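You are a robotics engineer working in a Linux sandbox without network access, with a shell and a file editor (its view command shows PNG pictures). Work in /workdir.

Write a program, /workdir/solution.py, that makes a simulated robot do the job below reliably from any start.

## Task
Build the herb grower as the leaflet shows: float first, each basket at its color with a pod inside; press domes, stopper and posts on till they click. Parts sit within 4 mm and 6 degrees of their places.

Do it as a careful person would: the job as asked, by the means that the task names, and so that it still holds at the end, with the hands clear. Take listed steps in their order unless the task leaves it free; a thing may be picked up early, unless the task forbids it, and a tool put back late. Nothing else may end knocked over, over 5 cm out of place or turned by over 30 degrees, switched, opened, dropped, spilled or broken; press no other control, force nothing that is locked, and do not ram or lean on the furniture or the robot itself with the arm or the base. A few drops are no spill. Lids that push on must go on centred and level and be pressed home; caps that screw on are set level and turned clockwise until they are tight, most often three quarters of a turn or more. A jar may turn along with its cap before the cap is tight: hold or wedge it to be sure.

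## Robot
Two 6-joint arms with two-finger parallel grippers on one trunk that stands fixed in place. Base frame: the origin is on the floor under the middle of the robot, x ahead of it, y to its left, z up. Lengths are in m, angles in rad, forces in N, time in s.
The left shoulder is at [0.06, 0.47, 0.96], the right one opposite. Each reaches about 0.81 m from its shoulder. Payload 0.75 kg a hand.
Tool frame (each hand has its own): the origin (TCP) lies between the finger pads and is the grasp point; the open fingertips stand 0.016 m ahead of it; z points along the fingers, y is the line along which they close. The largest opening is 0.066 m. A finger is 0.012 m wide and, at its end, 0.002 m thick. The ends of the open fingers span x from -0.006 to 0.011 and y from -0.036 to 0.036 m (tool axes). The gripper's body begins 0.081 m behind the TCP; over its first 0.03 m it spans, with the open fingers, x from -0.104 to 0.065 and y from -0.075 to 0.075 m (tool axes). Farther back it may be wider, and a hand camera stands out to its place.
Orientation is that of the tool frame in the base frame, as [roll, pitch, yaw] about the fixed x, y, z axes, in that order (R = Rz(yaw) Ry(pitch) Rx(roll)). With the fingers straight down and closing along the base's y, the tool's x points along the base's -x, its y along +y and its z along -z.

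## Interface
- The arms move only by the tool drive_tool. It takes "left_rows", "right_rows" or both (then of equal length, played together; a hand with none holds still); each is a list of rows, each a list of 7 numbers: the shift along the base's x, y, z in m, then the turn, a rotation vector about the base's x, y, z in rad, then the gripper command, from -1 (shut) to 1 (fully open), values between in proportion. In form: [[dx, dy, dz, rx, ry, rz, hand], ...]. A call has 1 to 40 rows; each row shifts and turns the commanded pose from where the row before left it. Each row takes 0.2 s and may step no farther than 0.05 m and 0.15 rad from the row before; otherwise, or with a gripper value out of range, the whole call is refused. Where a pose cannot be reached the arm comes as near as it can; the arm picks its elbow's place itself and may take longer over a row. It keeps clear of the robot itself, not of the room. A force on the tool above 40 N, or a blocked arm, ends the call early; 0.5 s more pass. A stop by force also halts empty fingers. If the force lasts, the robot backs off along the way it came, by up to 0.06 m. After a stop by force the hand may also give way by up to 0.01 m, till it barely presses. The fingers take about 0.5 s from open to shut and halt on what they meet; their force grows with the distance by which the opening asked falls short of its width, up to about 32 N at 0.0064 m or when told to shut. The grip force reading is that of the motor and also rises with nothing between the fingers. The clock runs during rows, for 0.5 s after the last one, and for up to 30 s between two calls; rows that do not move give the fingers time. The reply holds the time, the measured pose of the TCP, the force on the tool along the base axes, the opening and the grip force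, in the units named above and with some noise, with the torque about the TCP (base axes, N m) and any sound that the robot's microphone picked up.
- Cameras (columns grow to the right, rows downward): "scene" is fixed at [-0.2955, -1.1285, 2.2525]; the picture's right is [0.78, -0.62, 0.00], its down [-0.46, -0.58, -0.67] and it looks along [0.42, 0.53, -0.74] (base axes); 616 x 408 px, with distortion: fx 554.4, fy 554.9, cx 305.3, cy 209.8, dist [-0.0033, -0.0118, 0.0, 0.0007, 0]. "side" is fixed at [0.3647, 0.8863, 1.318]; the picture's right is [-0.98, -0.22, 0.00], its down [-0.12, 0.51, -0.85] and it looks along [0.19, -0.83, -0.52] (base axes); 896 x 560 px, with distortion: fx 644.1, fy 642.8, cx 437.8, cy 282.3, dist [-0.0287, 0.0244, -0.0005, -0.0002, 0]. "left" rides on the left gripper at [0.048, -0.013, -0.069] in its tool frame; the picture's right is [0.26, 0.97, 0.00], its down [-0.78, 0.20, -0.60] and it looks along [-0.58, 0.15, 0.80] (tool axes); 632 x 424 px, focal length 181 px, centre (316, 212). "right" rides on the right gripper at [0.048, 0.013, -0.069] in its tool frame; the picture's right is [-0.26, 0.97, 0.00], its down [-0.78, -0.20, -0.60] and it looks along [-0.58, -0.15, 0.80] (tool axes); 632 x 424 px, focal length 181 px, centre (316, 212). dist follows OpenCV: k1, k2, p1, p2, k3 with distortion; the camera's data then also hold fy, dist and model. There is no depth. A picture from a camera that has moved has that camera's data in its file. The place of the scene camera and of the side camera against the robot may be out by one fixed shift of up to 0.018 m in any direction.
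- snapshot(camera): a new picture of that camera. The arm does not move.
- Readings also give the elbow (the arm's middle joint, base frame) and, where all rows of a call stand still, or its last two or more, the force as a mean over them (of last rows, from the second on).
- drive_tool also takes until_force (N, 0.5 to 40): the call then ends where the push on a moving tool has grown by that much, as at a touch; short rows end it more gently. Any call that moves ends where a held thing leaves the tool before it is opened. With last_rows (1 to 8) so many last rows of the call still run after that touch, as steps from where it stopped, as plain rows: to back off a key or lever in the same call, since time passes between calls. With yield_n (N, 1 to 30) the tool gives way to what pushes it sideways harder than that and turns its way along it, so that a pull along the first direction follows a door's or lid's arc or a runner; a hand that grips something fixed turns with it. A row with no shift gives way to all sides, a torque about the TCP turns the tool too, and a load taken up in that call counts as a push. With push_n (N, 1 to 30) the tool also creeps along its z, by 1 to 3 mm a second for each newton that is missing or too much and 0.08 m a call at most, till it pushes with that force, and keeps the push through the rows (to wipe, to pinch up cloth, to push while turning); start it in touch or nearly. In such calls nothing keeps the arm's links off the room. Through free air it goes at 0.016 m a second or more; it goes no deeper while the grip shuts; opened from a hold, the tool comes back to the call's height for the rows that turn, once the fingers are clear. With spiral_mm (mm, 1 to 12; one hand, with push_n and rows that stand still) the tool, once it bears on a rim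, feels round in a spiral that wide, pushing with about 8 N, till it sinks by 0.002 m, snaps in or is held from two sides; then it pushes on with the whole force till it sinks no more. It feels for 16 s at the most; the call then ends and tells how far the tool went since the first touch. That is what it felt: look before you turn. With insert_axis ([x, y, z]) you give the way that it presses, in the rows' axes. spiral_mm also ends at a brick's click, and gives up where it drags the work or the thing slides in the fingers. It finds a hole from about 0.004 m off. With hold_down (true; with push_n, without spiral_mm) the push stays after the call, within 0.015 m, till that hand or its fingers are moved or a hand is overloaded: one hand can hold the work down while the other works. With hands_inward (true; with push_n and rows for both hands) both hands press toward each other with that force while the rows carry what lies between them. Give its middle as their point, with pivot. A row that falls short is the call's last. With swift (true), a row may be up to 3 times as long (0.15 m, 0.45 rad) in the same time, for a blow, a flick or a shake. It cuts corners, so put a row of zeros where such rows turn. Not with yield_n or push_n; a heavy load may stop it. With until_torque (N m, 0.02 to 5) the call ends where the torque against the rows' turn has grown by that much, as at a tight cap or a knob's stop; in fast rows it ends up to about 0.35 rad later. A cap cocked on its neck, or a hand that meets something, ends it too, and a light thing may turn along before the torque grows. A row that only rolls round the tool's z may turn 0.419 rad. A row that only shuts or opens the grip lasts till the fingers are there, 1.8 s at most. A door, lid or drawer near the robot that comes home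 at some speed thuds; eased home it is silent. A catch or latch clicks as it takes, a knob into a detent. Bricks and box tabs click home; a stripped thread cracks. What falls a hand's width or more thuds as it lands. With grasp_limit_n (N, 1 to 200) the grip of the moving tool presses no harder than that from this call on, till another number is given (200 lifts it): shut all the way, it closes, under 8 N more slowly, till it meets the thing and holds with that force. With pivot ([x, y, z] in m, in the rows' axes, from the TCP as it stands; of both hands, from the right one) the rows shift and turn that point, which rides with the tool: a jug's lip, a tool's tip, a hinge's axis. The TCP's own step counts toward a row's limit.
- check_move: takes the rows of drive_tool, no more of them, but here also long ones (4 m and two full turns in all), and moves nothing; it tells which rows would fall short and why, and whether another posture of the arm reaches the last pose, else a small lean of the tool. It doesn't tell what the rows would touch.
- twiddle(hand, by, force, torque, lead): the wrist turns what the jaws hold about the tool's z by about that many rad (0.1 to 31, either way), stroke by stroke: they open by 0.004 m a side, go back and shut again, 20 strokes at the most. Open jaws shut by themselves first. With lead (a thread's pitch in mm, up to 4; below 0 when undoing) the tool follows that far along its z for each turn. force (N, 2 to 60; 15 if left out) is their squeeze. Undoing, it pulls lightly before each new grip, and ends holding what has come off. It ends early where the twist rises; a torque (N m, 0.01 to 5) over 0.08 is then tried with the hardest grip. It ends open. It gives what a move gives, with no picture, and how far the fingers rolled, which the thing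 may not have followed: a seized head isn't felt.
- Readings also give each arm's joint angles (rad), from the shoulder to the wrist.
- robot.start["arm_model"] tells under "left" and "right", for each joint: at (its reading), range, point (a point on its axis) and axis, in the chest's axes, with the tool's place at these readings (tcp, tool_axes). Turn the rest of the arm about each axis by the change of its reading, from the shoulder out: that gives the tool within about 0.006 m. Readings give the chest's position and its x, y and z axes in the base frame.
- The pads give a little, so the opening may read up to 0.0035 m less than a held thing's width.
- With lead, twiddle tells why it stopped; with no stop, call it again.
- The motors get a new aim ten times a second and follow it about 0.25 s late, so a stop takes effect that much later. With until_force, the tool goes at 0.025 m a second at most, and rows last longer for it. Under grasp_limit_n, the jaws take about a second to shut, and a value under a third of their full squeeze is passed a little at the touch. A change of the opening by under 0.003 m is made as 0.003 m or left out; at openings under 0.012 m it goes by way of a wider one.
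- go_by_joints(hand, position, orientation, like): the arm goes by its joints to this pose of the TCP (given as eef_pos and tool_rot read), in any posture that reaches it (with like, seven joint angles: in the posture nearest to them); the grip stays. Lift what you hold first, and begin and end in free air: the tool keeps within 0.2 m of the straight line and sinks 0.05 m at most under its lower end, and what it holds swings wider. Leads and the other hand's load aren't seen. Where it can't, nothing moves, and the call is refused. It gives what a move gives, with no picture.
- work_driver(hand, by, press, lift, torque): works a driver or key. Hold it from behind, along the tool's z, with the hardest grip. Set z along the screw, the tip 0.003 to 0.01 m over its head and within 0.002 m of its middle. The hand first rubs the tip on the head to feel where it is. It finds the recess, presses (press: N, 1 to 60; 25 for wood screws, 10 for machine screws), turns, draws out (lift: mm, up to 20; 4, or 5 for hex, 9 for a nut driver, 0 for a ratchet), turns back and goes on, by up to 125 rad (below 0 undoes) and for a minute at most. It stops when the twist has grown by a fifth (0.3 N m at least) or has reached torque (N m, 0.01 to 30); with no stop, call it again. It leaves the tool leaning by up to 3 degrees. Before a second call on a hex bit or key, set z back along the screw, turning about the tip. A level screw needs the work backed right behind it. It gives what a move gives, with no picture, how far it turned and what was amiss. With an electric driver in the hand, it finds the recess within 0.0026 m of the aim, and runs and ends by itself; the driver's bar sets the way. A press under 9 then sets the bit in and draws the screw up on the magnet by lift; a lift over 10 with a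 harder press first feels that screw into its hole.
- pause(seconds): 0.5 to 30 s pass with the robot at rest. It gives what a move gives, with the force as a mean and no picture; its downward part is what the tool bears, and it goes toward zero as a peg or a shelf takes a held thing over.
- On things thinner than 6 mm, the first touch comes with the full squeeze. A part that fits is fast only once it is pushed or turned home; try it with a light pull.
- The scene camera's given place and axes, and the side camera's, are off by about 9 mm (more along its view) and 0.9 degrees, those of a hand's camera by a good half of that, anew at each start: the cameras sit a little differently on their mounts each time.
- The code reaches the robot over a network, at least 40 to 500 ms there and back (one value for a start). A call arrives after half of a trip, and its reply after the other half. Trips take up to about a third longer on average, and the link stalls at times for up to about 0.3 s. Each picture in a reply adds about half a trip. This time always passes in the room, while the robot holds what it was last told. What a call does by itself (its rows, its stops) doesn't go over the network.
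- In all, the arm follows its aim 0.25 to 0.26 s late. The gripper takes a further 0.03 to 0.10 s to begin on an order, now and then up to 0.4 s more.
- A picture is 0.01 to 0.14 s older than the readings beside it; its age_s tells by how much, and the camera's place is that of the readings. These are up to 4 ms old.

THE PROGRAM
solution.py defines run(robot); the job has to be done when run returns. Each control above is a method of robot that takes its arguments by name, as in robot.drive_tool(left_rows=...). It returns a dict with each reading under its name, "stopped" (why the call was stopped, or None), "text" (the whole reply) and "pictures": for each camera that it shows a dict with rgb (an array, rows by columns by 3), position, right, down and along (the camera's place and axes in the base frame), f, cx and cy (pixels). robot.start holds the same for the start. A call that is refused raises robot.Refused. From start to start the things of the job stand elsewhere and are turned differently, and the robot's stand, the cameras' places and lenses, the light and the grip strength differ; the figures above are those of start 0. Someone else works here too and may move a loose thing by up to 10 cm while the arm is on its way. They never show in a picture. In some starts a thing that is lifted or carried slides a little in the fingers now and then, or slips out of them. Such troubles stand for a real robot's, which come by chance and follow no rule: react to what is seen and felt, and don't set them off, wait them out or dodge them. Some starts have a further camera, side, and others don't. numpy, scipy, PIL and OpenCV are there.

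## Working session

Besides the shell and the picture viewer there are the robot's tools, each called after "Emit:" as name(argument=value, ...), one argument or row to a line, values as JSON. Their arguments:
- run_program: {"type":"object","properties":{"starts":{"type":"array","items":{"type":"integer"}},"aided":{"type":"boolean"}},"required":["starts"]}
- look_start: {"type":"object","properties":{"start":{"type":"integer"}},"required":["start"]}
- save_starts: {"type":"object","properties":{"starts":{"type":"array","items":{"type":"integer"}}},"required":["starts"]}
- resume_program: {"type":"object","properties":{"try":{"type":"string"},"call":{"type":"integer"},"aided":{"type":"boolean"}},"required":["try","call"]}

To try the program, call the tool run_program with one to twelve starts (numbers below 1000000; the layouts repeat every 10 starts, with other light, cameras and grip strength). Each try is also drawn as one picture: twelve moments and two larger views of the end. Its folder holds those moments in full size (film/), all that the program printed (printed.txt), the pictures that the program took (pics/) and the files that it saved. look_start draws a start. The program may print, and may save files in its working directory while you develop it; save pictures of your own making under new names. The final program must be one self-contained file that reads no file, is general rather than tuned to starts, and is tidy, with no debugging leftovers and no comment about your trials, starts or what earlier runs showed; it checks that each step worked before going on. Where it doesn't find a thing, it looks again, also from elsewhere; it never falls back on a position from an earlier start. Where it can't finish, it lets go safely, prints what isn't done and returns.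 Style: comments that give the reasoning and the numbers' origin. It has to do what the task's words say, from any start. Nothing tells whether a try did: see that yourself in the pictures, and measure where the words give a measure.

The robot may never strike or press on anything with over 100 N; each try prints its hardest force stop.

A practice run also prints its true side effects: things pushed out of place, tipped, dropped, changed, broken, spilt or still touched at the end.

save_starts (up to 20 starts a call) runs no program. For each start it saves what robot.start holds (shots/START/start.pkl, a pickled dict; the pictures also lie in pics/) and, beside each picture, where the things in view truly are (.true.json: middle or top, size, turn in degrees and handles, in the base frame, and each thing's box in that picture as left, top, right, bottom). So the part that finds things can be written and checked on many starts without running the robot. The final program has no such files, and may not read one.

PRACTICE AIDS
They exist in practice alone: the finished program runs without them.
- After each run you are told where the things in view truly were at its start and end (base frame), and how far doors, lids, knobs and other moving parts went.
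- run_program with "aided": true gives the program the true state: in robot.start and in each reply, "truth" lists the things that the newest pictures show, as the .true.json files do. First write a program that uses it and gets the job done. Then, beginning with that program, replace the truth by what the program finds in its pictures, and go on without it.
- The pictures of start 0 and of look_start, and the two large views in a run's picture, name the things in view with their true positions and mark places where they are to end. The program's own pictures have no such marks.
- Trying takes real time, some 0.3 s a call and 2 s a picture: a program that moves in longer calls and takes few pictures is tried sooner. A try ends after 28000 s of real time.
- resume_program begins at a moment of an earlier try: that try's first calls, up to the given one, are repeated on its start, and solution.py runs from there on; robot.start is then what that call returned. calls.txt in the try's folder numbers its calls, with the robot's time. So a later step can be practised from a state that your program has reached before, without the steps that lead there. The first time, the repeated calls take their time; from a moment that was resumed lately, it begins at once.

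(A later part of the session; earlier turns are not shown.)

Emit:
run_program(
  starts=[410,411,412,414,415,416,417,419,421,423,428,401],
  aided=true,
)

```text
start 410: the program ran to its end; ended at 2207 s after 1046 calls; force stops 0; side effects: none; picture: runs/023_start410/film.png
truly, at the start (base frame, m): stoneware trough middle [0.559, 0.074, 0.773], turned 27.0 degrees; level float middle [0.561, -0.13, 0.79], turned -98.0 degrees; planting deck middle [0.571, 0.437, 0.761], turned 0.0 degrees; green seed basket middle [0.665, -0.387, 0.769], turned -19.0 degrees; peat pod middle [0.457, -0.257, 0.771], turned -90.0 degrees; purple seed basket middle [0.457, -0.327, 0.781], turned -90.0 degrees; peat pod middle [0.533, -0.257, 0.771], turned -90.0 degrees; yellow seed basket middle [0.769, -0.345, 0.758], turned -129.0 degrees; peat pod middle [0.581, -0.26, 0.771], turned 80.0 degrees; red seed basket middle [0.533, -0.327, 0.781], turned -90.0 degrees; peat pod middle [0.685, -0.257, 0.771], turned -90.0 degrees; lamp bar middle [0.571, 0.33, 0.768], turned 0.0 degrees; humidity dome middle [0.457, -0.19, 0.764], turned -90.0 degrees; humidity dome middle [0.533, -0.19, 0.764], turned -90.0 degrees; humidity dome middle [0.609, -0.19, 0.764], turned -90.0 degrees; humidity dome middle [0.719, -0.176, 0.764], turned 108.0 degrees
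truly, at the end (base frame, m): stoneware trough middle [0.499, 0.131, 0.773], turned 26.0 degrees; level float middle [0.582, 0.196, 0.79], turned -53.0 degrees; planting deck middle [0.499, 0.131, 0.807], turned 25.0 degrees; green seed basket middle [0.406, 0.095, 0.801], turned -163.0 degrees; peat pod middle [0.407, 0.095, 0.8], turned 120.0 degrees; purple seed basket middle [0.452, 0.117, 0.801], turned -126.0 degrees; peat pod middle [0.451, 0.117, 0.8], turned 126.0 degrees; yellow seed basket middle [0.499, 0.139, 0.801], turned 88.0 degrees; peat pod middle [0.5, 0.14, 0.8], turned -69.0 degrees; red seed basket middle [0.546, 0.162, 0.801], turned -17.0 degrees; peat pod middle [0.547, 0.162, 0.8], turned -75.0 degrees; lamp bar middle [0.499, 0.131, 0.938], turned 26.0 degrees; humidity dome middle [0.406, 0.095, 0.834], turned 107.0 degrees; humidity dome middle [0.452, 0.117, 0.834], turned -116.0 degrees; humidity dome middle [0.499, 0.139, 0.834], turned -74.0 degrees; humidity dome middle [0.546, 0.162, 0.834], turned 140.0 degrees

start 411: the program ran to its end; ended at 2469 s after 1077 calls; force stops 0; side effects: none; picture: runs/023_start411/film.png
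truly, at the start (base frame, m): stoneware trough middle [0.497, 0.064, 0.773], turned -37.0 degrees; level float middle [0.62, -0.147, 0.79], turned 109.0 degrees; planting deck middle [0.571, 0.437, 0.761], turned 0.0 degrees; green seed basket middle [0.609, -0.347, 0.781], turned -90.0 degrees; peat pod middle [0.412, -0.271, 0.771], turned -2.0 degrees; purple seed basket middle [0.457, -0.347, 0.781], turned -90.0 degrees; peat pod middle [0.496, -0.291, 0.771], turned -178.0 degrees; yellow seed basket middle [0.685, -0.347, 0.781], turned -90.0 degrees; peat pod middle [0.609, -0.277, 0.771], turned -90.0 degrees; red seed basket middle [0.533, -0.347, 0.781], turned -90.0 degrees; peat pod middle [0.724, -0.28, 0.771], turned 167.0 degrees; lamp bar middle [0.571, 0.33, 0.768], turned 0.0 degrees; humidity dome middle [0.457, -0.21, 0.764], turned -90.0 degrees; humidity dome middle [0.533, -0.21, 0.764], turned -90.0 degrees; humidity dome middle [0.609, -0.21, 0.764], turned -90.0 degrees; humidity dome middle [0.685, -0.21, 0.764], turned -90.0 degrees
truly, at the end (base frame, m): stoneware trough middle [0.474, 0.107, 0.773], turned 5.0 degrees; level float middle [0.575, 0.139, 0.79], turned 173.0 degrees; planting deck middle [0.474, 0.107, 0.807], turned 5.0 degrees; green seed basket middle [0.375, 0.106, 0.801], turned 109.0 degrees; peat pod middle [0.375, 0.106, 0.8], turned -175.0 degrees; purple seed basket middle [0.427, 0.11, 0.801], turned 104.0 degrees; peat pod middle [0.427, 0.11, 0.8], turned 86.0 degrees; yellow seed basket middle [0.479, 0.114, 0.801], turned -102.0 degrees; peat pod middle [0.478, 0.114, 0.8], turned 104.0 degrees; red seed basket middle [0.53, 0.12, 0.801], turned 7.0 degrees; peat pod middle [0.529, 0.12, 0.8],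 turned -142.0 degrees; lamp bar middle [0.476, 0.106, 0.938], turned 6.0 degrees; humidity dome middle [0.375, 0.106, 0.834], turned 165.0 degrees; humidity dome middle [0.427, 0.11, 0.834], turned -166.0 degrees; humidity dome middle [0.479, 0.114, 0.834], turned 88.0 degrees; humidity dome middle [0.53, 0.12, 0.834], turned -60.0 degrees

start 412: the program ran to its end; ended at 1867 s after 869 calls; force stops 0; side effects: none; picture: runs/023_start412/film.png
truly, at the start (base frame, m): stoneware trough middle [0.572, 0.001, 0.773], turned -133.0 degrees; level float middle [0.649, -0.194, 0.79], turned 100.0 degrees; planting deck middle [0.623, 0.389, 0.761], turned 1.0 degrees; green seed basket middle [0.659, -0.397, 0.781], turned -90.0 degrees; peat pod middle [0.535, -0.359, 0.772], turned -82.0 degrees; purple seed basket middle [0.418, -0.379, 0.754], turned 96.0 degrees; peat pod middle [0.583, -0.327, 0.771], turned -90.0 degrees; yellow seed basket middle [0.735, -0.397, 0.781], turned -90.0 degrees; peat pod middle [0.627, -0.319, 0.771], turned -7.0 degrees; red seed basket middle [0.583, -0.397, 0.781], turned -90.0 degrees; peat pod middle [0.761, -0.341, 0.771], turned 155.0 degrees; lamp bar middle [0.626, 0.282, 0.768], turned 1.0 degrees; humidity dome middle [0.501, -0.282, 0.764], turned 17.0 degrees; humidity dome middle [0.583, -0.26, 0.764], turned -90.0 degrees; humidity dome middle [0.659, -0.26, 0.764], turned -90.0 degrees; humidity dome middle [0.736, -0.283, 0.764], turned -160.0 degrees
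truly, at the end (base frame, m): stoneware trough middle [0.466, 0.035, 0.773], turned -106.0 degrees; level float middle [0.458, -0.07, 0.79], turned 178.0 degrees; planting deck middle [0.466, 0.036, 0.807], turned -106.0 degrees; green seed basket middle [0.503, 0.13, 0.801], turned -5.0 degrees; peat pod middle [0.504, 0.13, 0.8], turned 3.0 degrees; purple seed basket middle [0.487, 0.08, 0.801], turned -61.0 degrees; peat pod middle [0.487, 0.08, 0.8], turned 37.0 degrees; yellow seed basket middle [0.473, 0.03, 0.801], turned -57.0 degrees; peat pod middle [0.474, 0.029, 0.8], turned 156.0 degrees; red seed basket middle [0.459, -0.019, 0.801], turned -91.0 degrees; peat pod middle [0.46, -0.019, 0.8], turned -128.0 degrees; lamp bar middle [0.466, 0.035, 0.938], turned -106.0 degrees; humidity dome middle [0.503, 0.13, 0.834], turned 145.0 degrees; humidity dome middle [0.487, 0.08, 0.834], turned 9.0 degrees; humidity dome middle [0.473, 0.03, 0.834], turned -53.0 degrees; humidity dome middle [0.459, -0.019, 0.834], turned -136.0 degrees

start 414: the program ran to its end; ended at 2154 s after 1020 calls; force stops 0; side effects: none; picture: runs/023_start414/film.png
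truly, at the start (base frame, m): stoneware trough middle [0.538, 0.169, 0.773], turned -151.0 degrees; level float middle [0.591, -0.038, 0.79], turned -111.0 degrees; planting deck middle [0.571, 0.537, 0.761], turned 0.0 degrees; green seed basket middle [0.609, -0.247, 0.781], turned -90.0 degrees; peat pod middle [0.422, -0.195, 0.771], turned 45.0 degrees; purple seed basket middle [0.457, -0.247, 0.781], turned -90.0 degrees; peat pod middle [0.533, -0.177, 0.771], turned -90.0 degrees; yellow seed basket middle [0.78, -0.282, 0.757], turned -113.0 degrees; peat pod middle [0.585, -0.188, 0.771], turned -7.0 degrees; red seed basket middle [0.533, -0.247, 0.781], turned -90.0 degrees; peat pod middle [0.685, -0.177, 0.771], turned -90.0 degrees; lamp bar middle [0.571, 0.43, 0.768], turned 0.0 degrees; humidity dome middle [0.4, -0.114, 0.762], turned -161.0 degrees; humidity dome middle [0.553, -0.092, 0.764], turned 6.0 degrees; humidity dome middle [0.609, -0.11, 0.764], turned -90.0 degrees; humidity dome middle [0.685, -0.11, 0.764], turned -90.0 degrees
truly, at the end (base frame, m): stoneware trough middle [0.537, 0.17, 0.773], turned -150.0 degrees; level float middle [0.458, 0.099, 0.79], turned -81.0 degrees; planting deck middle [0.538, 0.17, 0.807], turned -150.0 degrees; green seed basket middle [0.63, 0.212, 0.801], turned 84.0 degrees; peat pod middle [0.629, 0.211, 0.8], turned -1.0 degrees; purple seed basket middle [0.584, 0.187, 0.801], turned -135.0 degrees; peat pod middle [0.584, 0.186, 0.8], turned 70.0 degrees; yellow seed basket middle [0.539, 0.16, 0.801], turned 144.0 degrees; peat pod middle [0.54, 0.161, 0.8], turned 130.0 degrees; red seed basket middle [0.493, 0.135, 0.801], turned 178.0 degrees; peat pod middle [0.493, 0.134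, 0.8], turned 136.0 degrees; lamp bar middle [0.537, 0.169, 0.938], turned -151.0 degrees; humidity dome middle [0.63, 0.212, 0.834], turned -97.0 degrees; humidity dome middle [0.584, 0.187, 0.834], turned -8.0 degrees; humidity dome middle [0.539, 0.16, 0.834], turned -113.0 degrees; humidity dome middle [0.493, 0.135, 0.834], turned -67.0 degrees

start 415: the program ran to its end; ended at 2182 s after 1068 calls; force stops 0; side effects: none; picture: runs/023_start415/film.png
truly, at the start (base frame, m): stoneware trough middle [0.591, 0.194, 0.773], turned -157.0 degrees; level float middle [0.65, -0.06, 0.79], turned -90.0 degrees; planting deck middle [0.571, 0.537, 0.761], turned 0.0 degrees; green seed basket middle [0.613, -0.252, 0.781], turned -90.0 degrees; peat pod middle [0.488, -0.181, 0.771], turned 48.0 degrees; purple seed basket middle [0.461, -0.252, 0.781], turned -90.0 degrees; peat pod middle [0.537, -0.182, 0.771], turned -90.0 degrees; yellow seed basket middle [0.689, -0.252, 0.781], turned -90.0 degrees; peat pod middle [0.613, -0.182, 0.771], turned -90.0 degrees; red seed basket middle [0.537, -0.252, 0.781], turned -90.0 degrees; peat pod middle [0.689, -0.182, 0.771], turned -90.0 degrees; lamp bar middle [0.571, 0.43, 0.768], turned 0.0 degrees; humidity dome middle [0.427, -0.083, 0.764], turned -67.0 degrees; humidity dome middle [0.536, -0.115, 0.764], turned -90.0 degrees; humidity dome middle [0.612, -0.115, 0.764], turned -90.0 degrees; humidity dome middle [0.688, -0.115, 0.764], turned -90.0 degrees
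truly, at the end (base frame, m): stoneware trough middle [0.519, 0.225, 0.773], turned -141.0 degrees; level float middle [0.454, 0.143, 0.79], turned -44.0 degrees; planting deck middle [0.519, 0.225, 0.807], turned -141.0 degrees; green seed basket middle [0.603, 0.282, 0.801], turned 25.0 degrees; peat pod middle [0.602, 0.281, 0.8], turned -163.0 degrees; purple seed basket middle [0.562, 0.249, 0.801], turned -37.0 degrees; peat pod middle [0.561, 0.25, 0.8], turned -38.0 degrees; yellow seed basket middle [0.522, 0.217, 0.801], turned -39.0 degrees; peat pod middle [0.522, 0.218, 0.8], turned -33.0 degrees; red seed basket middle [0.482, 0.183, 0.801], turned -30.0 degrees; peat pod middle [0.483, 0.183, 0.8], turned 153.0 degrees; lamp bar middle [0.518, 0.223, 0.938], turned -141.0 degrees; humidity dome middle [0.603, 0.282, 0.834], turned 98.0 degrees; humidity dome middle [0.562, 0.249, 0.834], turned -39.0 degrees; humidity dome middle [0.522, 0.217, 0.834], turned 18.0 degrees; humidity dome middle [0.482, 0.183, 0.834], turned -57.0 degrees

start 416: the program ran to its end; ended at 2016 s after 992 calls; force stops 0; side effects: none; picture: runs/023_start416/film.png
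truly, at the start (base frame, m): stoneware trough middle [0.551, 0.208, 0.773], turned -132.0 degrees; level float middle [0.558, -0.005, 0.79], turned 153.0 degrees; planting deck middle [0.52, 0.589, 0.761], turned 4.0 degrees; green seed basket middle [0.563, -0.203, 0.781], turned -89.0 degrees; peat pod middle [0.383, -0.147, 0.771], turned 168.0 degrees; purple seed basket middle [0.411, -0.205, 0.781], turned -89.0 degrees; peat pod middle [0.486, -0.134, 0.771], turned -89.0 degrees; yellow seed basket middle [0.639, -0.202, 0.781], turned -89.0 degrees; peat pod middle [0.562, -0.133, 0.771], turned -89.0 degrees; red seed basket middle [0.487, -0.204, 0.781], turned -89.0 degrees; peat pod middle [0.638, -0.132, 0.771], turned -89.0 degrees; lamp bar middle [0.528, 0.482, 0.768], turned 4.0 degrees; humidity dome middle [0.38, -0.08, 0.764], turned -129.0 degrees; humidity dome middle [0.485, -0.067, 0.764], turned -89.0 degrees; humidity dome middle [0.561, -0.066, 0.764], turned -89.0 degrees; humidity dome middle [0.653, -0.034, 0.764], turned 32.0 degrees
truly, at the end (base frame, m): stoneware trough middle [0.552, 0.208, 0.773], turned -132.0 degrees; level float middle [0.5, 0.116, 0.79], turned -157.0 degrees; planting deck middle [0.552, 0.208, 0.807], turned -132.0 degrees; green seed basket middle [0.625, 0.278, 0.801], turned 13.0 degrees; peat pod middle [0.626, 0.278, 0.8], turned 32.0 degrees; purple seed basket middle [0.591, 0.238, 0.801], turned 135.0 degrees; peat pod middle [0.591, 0.238, 0.8], turned 114.0 degrees; yellow seed basket middle [0.556, 0.199, 0.801], turned -143.0 degrees; peat pod middle [0.555, 0.199, 0.8], turned -55.0 degrees; red seed basket middle [0.522, 0.161, 0.801], turned -30.0 degrees; peat pod middle [0.523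, 0.161, 0.8], turned -31.0 degrees; lamp bar middle [0.553, 0.208, 0.938], turned -132.0 degrees; humidity dome middle [0.625, 0.278, 0.834], turned 49.0 degrees; humidity dome middle [0.591, 0.238, 0.834], turned -44.0 degrees; humidity dome middle [0.556, 0.199, 0.834], turned -79.0 degrees; humidity dome middle [0.522, 0.161, 0.834], turned 80.0 degrees

start 417: the program ran to its end; ended at 2310 s after 945 calls; force stops 0; side effects: none; picture: runs/023_start417/film.png
truly, at the start (base frame, m): stoneware trough middle [0.502, 0.202, 0.773], turned -26.0 degrees; level float middle [0.562, 0.067, 0.753], turned 27.0 degrees; planting deck middle [0.522, 0.588, 0.761], turned 1.0 degrees; green seed basket middle [0.559, -0.202, 0.781], turned -90.0 degrees; peat pod middle [0.409, -0.056, 0.771], turned 96.0 degrees; purple seed basket middle [0.407, -0.201, 0.781], turned -90.0 degrees; peat pod middle [0.457, -0.121, 0.771], turned 44.0 degrees; yellow seed basket middle [0.727, -0.263, 0.757], turned -116.0 degrees; peat pod middle [0.511, -0.125, 0.771], turned -130.0 degrees; red seed basket middle [0.483, -0.202, 0.781], turned -90.0 degrees; peat pod middle [0.668, -0.141, 0.771], turned -116.0 degrees; lamp bar middle [0.524, 0.481, 0.768], turned 1.0 degrees; humidity dome middle [0.349, -0.073, 0.762], turned -15.0 degrees; humidity dome middle [0.484, -0.065, 0.764], turned -90.0 degrees; humidity dome middle [0.56, -0.065, 0.764], turned -90.0 degrees; humidity dome middle [0.661, -0.036, 0.764], turned -170.0 degrees
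truly, at the end (base frame, m): stoneware trough middle [0.444, 0.265, 0.773], turned -26.0 degrees; level float middle [0.547, 0.24, 0.79], turned 125.0 degrees; planting deck middle [0.444, 0.264, 0.807], turned -26.0 degrees; green seed basket middle [0.358, 0.314, 0.801], turned 83.0 degrees; peat pod middle [0.405, 0.291, 0.8], turned -101.0 degrees; purple seed basket middle [0.406, 0.291, 0.801], turned 79.0 degrees; peat pod middle [0.359, 0.314, 0.8], turned -160.0 degrees; yellow seed basket middle [0.452, 0.269, 0.801], turned 119.0 degrees; peat pod middle [0.453, 0.269, 0.8], turned 31.0 degrees; red seed basket middle [0.499, 0.246, 0.801], turned 80.0 degrees; peat pod middle [0.499, 0.247, 0.8], turned 43.0 degrees; lamp bar middle [0.445, 0.264, 0.938], turned -26.0 degrees; humidity dome middle [0.358, 0.314, 0.834], turned 133.0 degrees; humidity dome middle [0.406, 0.291, 0.834], turned 55.0 degrees; humidity dome middle [0.452, 0.269, 0.834], turned 58.0 degrees; humidity dome middle [0.499, 0.246, 0.834], turned -23.0 degrees

start 419: the program ran to its end; ended at 2050 s after 936 calls; force stops 0; side effects: none; picture: runs/023_start419/film.png
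truly, at the start (base frame, m): stoneware trough middle [0.489, 0.088, 0.773], turned 44.0 degrees; level float middle [0.581, -0.145, 0.79], turned -80.0 degrees; planting deck middle [0.571, 0.437, 0.761], turned 0.0 degrees; green seed basket middle [0.602, -0.355, 0.781], turned -91.0 degrees; peat pod middle [0.451, -0.282, 0.771], turned -91.0 degrees; purple seed basket middle [0.45, -0.352, 0.781], turned -91.0 degrees; peat pod middle [0.527, -0.283, 0.771], turned -91.0 degrees; yellow seed basket middle [0.756, -0.324, 0.758], turned 139.0 degrees; peat pod middle [0.603, -0.285, 0.771], turned -91.0 degrees; red seed basket middle [0.526, -0.353, 0.781], turned -91.0 degrees; peat pod middle [0.714, -0.306, 0.771], turned 128.0 degrees; lamp bar middle [0.571, 0.33, 0.768], turned 0.0 degrees; humidity dome middle [0.467, -0.226, 0.764], turned 161.0 degrees; humidity dome middle [0.529, -0.216, 0.764], turned -91.0 degrees; humidity dome middle [0.605, -0.218, 0.764], turned -91.0 degrees; humidity dome middle [0.681, -0.219, 0.764], turned -91.0 degrees
truly, at the end (base frame, m): stoneware trough middle [0.478, 0.105, 0.773], turned 31.0 degrees; level float middle [0.555, 0.176, 0.79], turned -80.0 degrees; planting deck middle [0.478, 0.106, 0.807], turned 31.0 degrees; green seed basket middle [0.389, 0.062, 0.801], turned -3.0 degrees; peat pod middle [0.389, 0.063, 0.8], turned -11.0 degrees; purple seed basket middle [0.433, 0.087, 0.801], turned -90.0 degrees; peat pod middle [0.433, 0.087, 0.8], turned 143.0 degrees; yellow seed basket middle [0.479, 0.114, 0.801], turned 108.0 degrees; peat pod middle [0.479, 0.114, 0.8], turned -57.0 degrees; red seed basket middle [0.523, 0.141, 0.801], turned 142.0 degrees; peat pod middle [0.523, 0.14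, 0.8], turned -155.0 degrees; lamp bar middle [0.478, 0.105, 0.938], turned 32.0 degrees; humidity dome middle [0.389, 0.062, 0.834], turned -130.0 degrees; humidity dome middle [0.433, 0.087, 0.834], turned -147.0 degrees; humidity dome middle [0.479, 0.114, 0.834], turned 144.0 degrees; humidity dome middle [0.523, 0.141, 0.834], turned -127.0 degrees

start 421: the program ran to its end; ended at 2404 s after 1058 calls; force stops 0; side effects: none; picture: runs/023_start421/film.png
truly, at the start (base frame, m): stoneware trough middle [0.497, 0.064, 0.773], turned -37.0 degrees; level float middle [0.62, -0.147, 0.79], turned 109.0 degrees; planting deck middle [0.571, 0.437, 0.761], turned 0.0 degrees; green seed basket middle [0.609, -0.347, 0.781], turned -90.0 degrees; peat pod middle [0.412, -0.271, 0.771], turned -2.0 degrees; purple seed basket middle [0.457, -0.347, 0.781], turned -90.0 degrees; peat pod middle [0.496, -0.291, 0.771], turned -178.0 degrees; yellow seed basket middle [0.685, -0.347, 0.781], turned -90.0 degrees; peat pod middle [0.609, -0.277, 0.771], turned -90.0 degrees; red seed basket middle [0.533, -0.347, 0.781], turned -90.0 degrees; peat pod middle [0.724, -0.28, 0.771], turned 167.0 degrees; lamp bar middle [0.571, 0.33, 0.768], turned 0.0 degrees; humidity dome middle [0.457, -0.21, 0.764], turned -90.0 degrees; humidity dome middle [0.533, -0.21, 0.764], turned -90.0 degrees; humidity dome middle [0.609, -0.21, 0.764], turned -90.0 degrees; humidity dome middle [0.685, -0.21, 0.764], turned -90.0 degrees
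truly, at the end (base frame, m): stoneware trough middle [0.477, 0.109, 0.773], turned 4.0 degrees; level float middle [0.578, 0.138, 0.79], turned 171.0 degrees; planting deck middle [0.478, 0.108, 0.807], turned 4.0 degrees; green seed basket middle [0.379, 0.108, 0.801], turned 109.0 degrees; peat pod middle [0.378, 0.109, 0.8], turned -176.0 degrees; purple seed basket middle [0.43, 0.112, 0.801], turned 109.0 degrees; peat pod middle [0.429, 0.112, 0.8], turned 9.0 degrees; yellow seed basket middle [0.482, 0.117, 0.801], turned -88.0 degrees; peat pod middle [0.482, 0.117, 0.8], turned 100.0 degrees; red seed basket middle [0.534, 0.121, 0.801], turned 170.0 degrees; peat pod middle [0.534, 0.121, 0.8], turned -109.0 degrees; lamp bar middle [0.479, 0.109, 0.938], turned 4.0 degrees; humidity dome middle [0.379, 0.108, 0.834], turned 90.0 degrees; humidity dome middle [0.43, 0.112, 0.834], turned 87.0 degrees; humidity dome middle [0.482, 0.117, 0.834], turned -121.0 degrees; humidity dome middle [0.534, 0.121, 0.834], turned -68.0 degrees

start 423: the program ran to its end; ended at 2371 s after 1062 calls; force stops 0; side effects: none; picture: runs/023_start423/film.png
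truly, at the start (base frame, m): stoneware trough middle [0.491, 0.167, 0.773], turned -140.0 degrees; level float middle [0.612, -0.056, 0.79], turned -86.0 degrees; planting deck middle [0.521, 0.537, 0.761], turned 0.0 degrees; green seed basket middle [0.587, -0.251, 0.781], turned -86.0 degrees; peat pod middle [0.386, -0.19, 0.771], turned 175.0 degrees; purple seed basket middle [0.436, -0.261, 0.781], turned -86.0 degrees; peat pod middle [0.452, -0.134, 0.771], turned -7.0 degrees; yellow seed basket middle [0.663, -0.245, 0.781], turned -86.0 degrees; peat pod middle [0.582, -0.181, 0.771], turned -86.0 degrees; red seed basket middle [0.512, -0.256, 0.781], turned -86.0 degrees; peat pod middle [0.658, -0.175, 0.771], turned -86.0 degrees; lamp bar middle [0.521, 0.43, 0.768], turned 0.0 degrees; humidity dome middle [0.38, -0.122, 0.764], turned -41.0 degrees; humidity dome middle [0.502, -0.119, 0.764], turned -86.0 degrees; humidity dome middle [0.559, -0.093, 0.764], turned 167.0 degrees; humidity dome middle [0.653, -0.108, 0.764], turned -86.0 degrees
truly, at the end (base frame, m): stoneware trough middle [0.489, 0.17, 0.773], turned -139.0 degrees; level float middle [0.427, 0.085, 0.79], turned -72.0 degrees; planting deck middle [0.489, 0.169, 0.807], turned -138.0 degrees; green seed basket middle [0.569, 0.229, 0.801], turned -150.0 degrees; peat pod middle [0.568, 0.229, 0.8], turned 2.0 degrees; purple seed basket middle [0.53, 0.195, 0.801], turned -18.0 degrees; peat pod middle [0.53, 0.194, 0.8], turned 35.0 degrees; yellow seed basket middle [0.491, 0.16, 0.801], turned 166.0 degrees; peat pod middle [0.491, 0.16, 0.8], turned -39.0 degrees; red seed basket middle [0.454, 0.126, 0.801], turned -37.0 degrees; peat pod middle [0.453, 0.126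, 0.8], turned -44.0 degrees; lamp bar middle [0.488, 0.17, 0.938], turned -139.0 degrees; humidity dome middle [0.569, 0.229, 0.834], turned -94.0 degrees; humidity dome middle [0.53, 0.195, 0.834], turned 7.0 degrees; humidity dome middle [0.491, 0.16, 0.834], turned -151.0 degrees; humidity dome middle [0.454, 0.126, 0.834], turned 28.0 degrees

start 428: the program ran to its end; ended at 2116 s after 916 calls; force stops 0; side effects: none; picture: runs/023_start428/film.png
truly, at the start (base frame, m): stoneware trough middle [0.55, 0.199, 0.773], turned -175.0 degrees; level float middle [0.564, 0.014, 0.79], turned -10.0 degrees; planting deck middle [0.521, 0.587, 0.761], turned 0.0 degrees; green seed basket middle [0.559, -0.197, 0.781], turned -90.0 degrees; peat pod middle [0.407, -0.127, 0.771], turned -90.0 degrees; purple seed basket middle [0.407, -0.197, 0.781], turned -90.0 degrees; peat pod middle [0.516, -0.128, 0.771], turned -79.0 degrees; yellow seed basket middle [0.686, -0.279, 0.758], turned 5.0 degrees; peat pod middle [0.559, -0.127, 0.771], turned -90.0 degrees; red seed basket middle [0.483, -0.197, 0.781], turned -90.0 degrees; peat pod middle [0.626, -0.154, 0.771], turned 151.0 degrees; lamp bar middle [0.521, 0.48, 0.768], turned 0.0 degrees; humidity dome middle [0.393, -0.064, 0.764], turned 32.0 degrees; humidity dome middle [0.483, -0.06, 0.764], turned -90.0 degrees; humidity dome middle [0.559, -0.06, 0.764], turned -90.0 degrees; humidity dome middle [0.634, -0.08, 0.764], turned 19.0 degrees
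truly, at the end (base frame, m): stoneware trough middle [0.549, 0.2, 0.773], turned -175.0 degrees; level float middle [0.449, 0.168, 0.79], turned 11.0 degrees; planting deck middle [0.55, 0.199, 0.807], turned -175.0 degrees; green seed basket middle [0.65, 0.2, 0.801], turned -81.0 degrees; peat pod middle [0.651, 0.199, 0.8], turned -172.0 degrees; purple seed basket middle [0.599, 0.195, 0.801], turned -24.0 degrees; peat pod middle [0.599, 0.195, 0.8], turned 164.0 degrees; yellow seed basket middle [0.547, 0.19, 0.801], turned 24.0 degrees; peat pod middle [0.547, 0.19, 0.8], turned 89.0 degrees; red seed basket middle [0.495, 0.185, 0.801], turned 119.0 degrees; peat pod middle [0.495, 0.185, 0.8], turned 165.0 degrees; lamp bar middle [0.547, 0.199, 0.938], turned -174.0 degrees; humidity dome middle [0.65, 0.2, 0.834], turned -59.0 degrees; humidity dome middle [0.599, 0.195, 0.834], turned -60.0 degrees; humidity dome middle [0.547, 0.19, 0.834], turned 135.0 degrees; humidity dome middle [0.495, 0.185, 0.834], turned 13.0 degrees

start 401: the program ran to its end; ended at 2303 s after 1019 calls; force stops 0; side effects: none; picture: runs/023_start401/film.png
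truly, at the start (base frame, m): stoneware trough middle [0.497, 0.065, 0.773], turned -37.0 degrees; level float middle [0.62, -0.147, 0.79], turned 109.0 degrees; planting deck middle [0.571, 0.437, 0.761], turned 0.0 degrees; green seed basket middle [0.609, -0.347, 0.781], turned -90.0 degrees; peat pod middle [0.412, -0.271, 0.771], turned -2.0 degrees; purple seed basket middle [0.457, -0.347, 0.781], turned -90.0 degrees; peat pod middle [0.496, -0.291, 0.771], turned -178.0 degrees; yellow seed basket middle [0.685, -0.347, 0.781], turned -90.0 degrees; peat pod middle [0.609, -0.277, 0.771], turned -90.0 degrees; red seed basket middle [0.533, -0.347, 0.781], turned -90.0 degrees; peat pod middle [0.724, -0.28, 0.771], turned 168.0 degrees; lamp bar middle [0.571, 0.33, 0.768], turned 0.0 degrees; humidity dome middle [0.457, -0.21, 0.764], turned -90.0 degrees; humidity dome middle [0.533, -0.21, 0.764], turned -90.0 degrees; humidity dome middle [0.609, -0.21, 0.764], turned -90.0 degrees; humidity dome middle [0.685, -0.21, 0.764], turned -90.0 degrees
truly, at the end (base frame, m): stoneware trough middle [0.475, 0.089, 0.773], turned -97.0 degrees; level float middle [0.484, -0.016, 0.79], turned 90.0 degrees; planting deck middle [0.476, 0.089, 0.807], turned -97.0 degrees; green seed basket middle [0.497, 0.187, 0.801], turned 160.0 degrees; peat pod middle [0.497, 0.187, 0.8], turned 135.0 degrees; purple seed basket middle [0.49, 0.136, 0.801], turned 28.0 degrees; peat pod middle [0.489, 0.136, 0.8], turned -77.0 degrees; yellow seed basket middle [0.483, 0.083, 0.801], turned -23.0 degrees; peat pod middle [0.483, 0.082, 0.8], turned 52.0 degrees; red seed basket middle [0.478, 0.033, 0.801], turned -11.0 degrees; peat pod middle [0.477, 0.033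, 0.8], turned 175.0 degrees; lamp bar middle [0.476, 0.09, 0.938], turned -97.0 degrees; humidity dome middle [0.497, 0.187, 0.834], turned 121.0 degrees; humidity dome middle [0.49, 0.136, 0.834], turned 36.0 degrees; humidity dome middle [0.483, 0.083, 0.834], turned -7.0 degrees; humidity dome middle [0.478, 0.033, 0.834], turned -56.0 degrees
```

```bash
cd /workdir && for d in runs/023_start*; do echo "$d snaps=$(grep -c 'heard: snap' $d/out.txt) thud=$(grep -c 'thud' $d/out.txt) pop=$(grep -c 'heard:.*pop' $d/out.txt) printed=$(wc -c < $d/printed.txt) lamp=$(grep 'lamp off' $d/out.txt | tail -1 | cut -d'[' -f2)"; grep TROUBLE $d/out.txt | cut -c1-90; done; cat runs/023_start410/printed.txt | head
```

```text
runs/023_start401 snaps=7 thud=0 pop=0 printed=0 lamp= 0.4 -0.3 -0. ]
151 TROUBLE the trough is not where it was
1409 TROUBLE the fingers did not close well on the dome
1438 TROUBLE the fingers did not close well on the dome
1467 TROUBLE the fingers did not close well on the dome
1498 TROUBLE the fingers did not close well on the dome
1529 TROUBLE the fingers did not close well on the dome
1560 TROUBLE the fingers did not close well on the dome
1587 TROUBLE the fingers did not close well on the dome
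1627 TROUBLE the fingers did not close well on the dome
1729 TROUBLE the trough is not where it was
runs/023_start410 snaps=7 thud=0 pop=0 printed=0 lamp= 0.4  0.4 -0. ]
runs/023_start411 snaps=7 thud=0 pop=0 printed=0 lamp=-0.5  0.6 -0. ]
152 TROUBLE the trough is not where it was
170 TROUBLE the trough is not where it was
186 TROUBLE the trough is not where it was
1136 TROUBLE the fingers did not close well on the pod
runs/023_start412 snaps=7 thud=0 pop=0 printed=0 lamp=-0.1  1.  -0. ]
172 TROUBLE the trough is not where it was
838 TROUBLE the fingers did not close well on the pod
878 TROUBLE the fingers did not close well on the pod
1093 TROUBLE the pod is not where it was
runs/023_start414 snaps=7 thud=0 pop=0 printed=0 lamp= 1.   0.9 -0. ]
runs/023_start415 snaps=7 thud=0 pop=0 printed=0 lamp= 0.4  1.7 -0. ]
304 TROUBLE the deck has slipped out
1260 TROUBLE the pod is not where it was
runs/023_start416 snaps=7 thud=0 pop=0 printed=0 lamp=-0.1  0.6 -0. ]
runs/023_start417 snaps=7 thud=0 pop=0 printed=0 lamp=-0.2  0.2 -0. ]
165 TROUBLE the trough is not where it was
runs/023_start419 snaps=7 thud=0 pop=0 printed=0 lamp= 0.9  0.8 -0. ]
runs/023_start421 snaps=7 thud=0 pop=0 printed=0 lamp=-0.  -0.6 -0. ]
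639 TROUBLE the fingers did not close well on the red basket
runs/023_start423 snaps=7 thud=1 pop=0 printed=0 lamp= 1.6 -0.2 -0. ]
839 TROUBLE the right arm was stopped on its way (stopped in row 21 (right hand): the held
864 TROUBLE the fingers did not close well on the yellow basket
1780 TROUBLE the dome is not where it was
runs/023_start428 snaps=7 thud=0 pop=0 printed=0 lamp= 0.5  0.2 -0. ]
500 TROUBLE the red basket is not where it was
517 TROUBLE the red basket is not where it was
1387 TROUBLE the dome is not where it was
1403 TROUBLE the dome is not where it was
1576 TROUBLE the dome is not where it was
```

```bash
cd /workdir; diff -rq src dev/src_022; ls runs/023_start410 | head -20
```

```text
Files src/f_room.py and dev/src_022/f_room.py differ
Files src/i_hands.py and dev/src_022/i_hands.py differ
calls.txt
film
film.png
log.pkl
notes.pkl
out.txt
pics
printed.txt
solution.py
```

```bash
cd /workdir && awk '$1>=1370 && $1<=1700' runs/023_start401/out.txt | grep -v '!' | cut -c1-130 | head -70
```

```text
1389 locate dome 0.52 0.41 lean 0.0 [427.8 -88.3 755. ] [-0.9 -2.  -2.1]
1389   [139] inspect
1389   [139] inspect
1389 confirm stopper 0.89 0.85 [-1.3  0.6 -1. ] [0.  0.  0.1]
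1389 pick dome left 7.79
1394 confirm dome 0.61 1 [0.1 0.4 0.1] [ 0.   0.  -0.1]
1394   [140] hover
1402 down [ 0.9  4.3 -4.5 13.8  8.9  3.9] tilt 50.0
1405 down [  4.1   2.7  -0.5 -11.6   8.3  21.5] tilt 50.0
1409 TROUBLE the fingers did not close well on the dome
1421 locate dome 0.56 0.57 lean 0.0 [427.2 -87.3 755.8] [-0.7  0.6  0.8]
1421   [142] inspect
1421   [142] inspect
1421 confirm stopper 0.87 0.78 [-0.  -0.  -0.7] [0.  0.  0.1]
1421 pick dome left 7.09
1425 confirm dome 0.6 1 [ 0.1 -0.3  0. ] [0. 0. 0.]
1425   [143] hover
1431 down [ 1.3  4.  -4.4  7.9  7.7  3.5] tilt 50.0
1434 down [ 4.   3.3  0.4  0.2  6.  14.2] tilt 50.0
1438 TROUBLE the fingers did not close well on the dome
1450 locate dome 0.52 0.61 lean 0.0 [427.  -87.3 756.2] [-0.3  0.3  0.4]
1450   [145] inspect
1450   [145] inspect
1450 confirm stopper 0.89 0.76 [ 0.4 -0.1 -0.1] [0.  0.  0.1]
1450 pick dome left 7.36
1454 confirm dome 0.62 1 [ 0.  0. -0.] [0.  0.  0.3]
1454   [146] hover
1460 down [ 2.5  3.4 -3.2 -1.4  6.  12. ] tilt 50.0
1463 down [ 3.8  3.7 -1.5 -0.7  5.5 12.1] tilt 50.0
1467 TROUBLE the fingers did not close well on the dome
1480 locate dome 0.54 0.64 lean 0.0 [427.  -87.3 756. ] [-0.  -0.  -0.3]
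1480   [148] inspect
1480   [148] inspect
1480 confirm stopper 0.89 0.76 [ 0.2 -0.1 -0.4] [ 0.  0. -0.]
1480 pick dome left 7.61
1484 confirm dome 0.62 1 [ 0.2 -0.1  0. ] [0. 0. 0.]
1484   [149] hover
1491 down [ 2.   4.3 -2.9  7.4  5.4  6.2] tilt 50.0
1494 down [ 2.7  3.3 -1.8  1.3  0.4  7.9] tilt 50.0
1498 TROUBLE the fingers did not close well on the dome
1511 locate dome 0.52 0.6 lean 0.0 [426.8 -87.3 756.1] [-0.4  0.1  0.1]
1511   [151] inspect
1511   [151] inspect
1511 confirm stopper 0.88 0.79 [ 0.4 -0.1 -0.1] [ 0.  0. -0.]
1511 pick dome left 7.87
1514 confirm dome 0.59 1 [ 0.3 -0.1  0. ] [0.  0.  0.1]
1514   [152] hover
1522 down [ 1.1  4.6 -2.2  3.9 -0.1  4.5] tilt 50.0
1525 down [ 2.1  3.4 -2.2  0.8  6.4 11.9] tilt 50.0
1529 TROUBLE the fingers did not close well on the dome
1541 locate dome 0.56 0.5 lean 0.0 [426.8 -87.3 756. ] [-0.2  0.1 -0.1]
1541   [154] inspect
1541   [154] inspect
1541 confirm stopper 0.87 0.82 [ 0.3 -0.1 -0.3] [ 0.  0. -0.]
1541 pick dome left 8.07
1545 confirm dome 0.58 1 [0.2 0.1 0. ] [0.  0.  0.1]
1545   [155] hover
1553 down [ 0.9  4.1 -3.3 12.   5.9  0. ] tilt 50.0
1556 down [ 2.1  3.2 -0.7  2.4  2.4 12.7] tilt 50.0
1560 TROUBLE the fingers did not close well on the dome
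1572 locate dome 0.54 0.65 lean 0.0 [426.8 -87.3 756. ] [-0.3 -0.  -0. ]
1572   [157] inspect
1572   [157] inspect
1572 confirm stopper 0.9 0.79 [ 0.3 -0.1 -0.2] [0.  0.  0.1]
1572 pick dome left 8.37
1576 confirm dome 0.58 1 [0.2 0.1 0. ] [0.  0.  0.2]
1576   [158] hover
1580 down [ 0.3  3.6 -3.6  9.2  4.   4.2] tilt 50.0
1583 down [ 1.9  3.2 -1.1  3.   3.4  9.6] tilt 50.0
1587 TROUBLE the fingers did not close well on the dome
```

```bash
cd /workdir && awk '$1>=255 && $1<=400' runs/023_start415/out.txt | grep -v '!' | cut -c1-130 | head -40; cat dev/tr.py | head -30
```

```text
255 in hand float 0 0.86 0.67 first 0.86 0.67 [ 0.3 -0.   0.2] [-0.3  0.7 -0. ] w 7.0
255   [37] held
255 confirm trough 0.88 1 [ 0.2 -0.2  0.7] [-0.2 -0.1  0.2]
255   [37] line up
259 above (0, 0) [ 0.1 -0.  39.6 -0.2  0.9  2.5] tilt 0.9
260 lower 28.0 27.39 [-0.5  0.2 27.4 -1.5 -0.8 -4.1] [0.7, -0.2, 4.5]
262 lower 20.25 19.13 [-0.3  0.6 19.1  3.4 -0.9  1.7] [0.5, 1.1, 3.8]
263 lower 12.5 11.33 [-0.4  0.3 11.3  3.5 -1.  -5. ] [2.1, -1.3, 3.7]
264 lower 4.75 3.72 [-0.3  0.8  3.7  1.5 -0.6 -2.1] [-1.3, 1.2, 4.3]
265 lower -3.0 2.48 [ 1.  -0.3  2.5 -6.1 -9.9 -2. ] [2.0, -1.1, 10.7]
265 short 2.48 [ 1.  -0.3  2.5 -6.1 -9.9 -2. ]
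277 confirm trough 0.82 1 [ 0.2 -0.3  0.5] [-0.4  0.2 -0.3]
277 confirm float 0.92 0.35 [0.4 0.4 2.9] [-0.   0.5 -0.4]
277   [39] measure
277   [39] measure
277 seated? float [0.8 0.6 1.6] 0.47 [ 0.2 -0.1]
277 ===== deck
289 locate deck 0.97 0.58 lean 0.17 [574.3 536.  763.4] [0.1 0.2 0.4]
289   [41] inspect
289   [41] inspect
289 pick deck left 1.06
296 confirm deck 0.96 1 [-0.   0.2  0.1] [0. 0. 0.]
296   [42] hover
300 down [-0.5 -0.7  0.7  1.5 -5.7  5.5] tilt 0.0
302 shut deck 16.8 18.5 32.8 [-0.5 -0.7  0.6  1.4 -5.7  5.5]
304 TROUBLE the deck has slipped out
313 locate deck 0.93 0.49 lean 0.33 [574.8 536.2 763.7] [-0.1 -0.6 20.1]
313   [44] inspect
313   [44] inspect
313 pick deck left 1.06
318 confirm deck 0.95 1 [0.1 0.  0.1] [0. 0. 0.]
318   [45] hover
323 down [ 1.4 -0.1  1.8  1.5 -0.6 -1.4] tilt 0.0
326 down [-1.5 -0.4 -1.9  0.1  3.2 -0.8] tilt 0.0
328 down [ 0.1 -0.1  0.9  0.4  1.2 -0.8] tilt 0.0
329 shut deck 16.8 18.5 32.8 [-0.  -0.2  0.9  0.2  2.2 -0.8]
332 in hand deck 0 0.94 0.34 first 0.94 0.34 [-0.3  0.1  0.5] [-0.3 -0.1 -0. ] w 16.8
332   [46] held
332 picked deck askew False False -1.7 0.94
332 place deck left True 0.8
# trace: out.txt lines interleaved with the truth of a thing relative to a base. tr.py RUN t0 t1 thing base [grep]
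import sys,re; sys.path.insert(0,'/workdir'); import util, numpy as np
def trace(run,t0,t1,name,base,pat='',near=None):
    d='/workdir/runs/'+run; L=util.calls(d); t=0; T={}
    for nm,kw,rep in L:
        t=rep.get('time_s',t)
        if rep.get('truth'): T[round(t)]=rep['truth']
    for l in open(d+'/out.txt'):
        m=re.match(r'(\d+) ',l)
        if not m or not t0<=int(m[1])<=t1 or not re.search(pat,l): continue
        tr=T.get(int(m[1]),[]); B=[x for x in tr if base in x['name']]; A=[x for x in tr if name in x['name']]; s=''
        if A and B:
            a,b=min(((a,b) for a in A for b in B),key=lambda p:np.linalg.norm(np.subtract(p[0]['centre'],p[1]['centre'])+(1 if near is None else 0)*0)) if near is None else (min(A,key=lambda a:np.linalg.norm(np.subtract(a['centre'][:2],near))),B[0])
            y=np.radians(b['yaw']); v=np.subtract(a['centre'],b['centre'])*1000; c,sn=np.cos(y),np.sin(y)
            s=f"TRUE {c*v[0]+sn*v[1]:.1f} {-sn*v[0]+c*v[1]:.1f} {v[2]:.0f} yaw {(a['yaw']-b['yaw']+180)%360-180:.0f} tilt {a['tilt']} z{[round(z*1000) for z in a['foot_top_z']]}" if name in('deck','lamp') else f"TRUE {v.round()} tilt {a['tilt']} at {np.round(np.array(a['centre'])*1000)}"
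        print(l.strip()[:125],' ',s)
if __name__=='__main__':
    a=sys.argv; trace(a[1],int(a[2]),int(a[3]),a[4],a[5],a[6] if len(a)>6 else '',eval(a[7]) if len(a)>7 else None)
```

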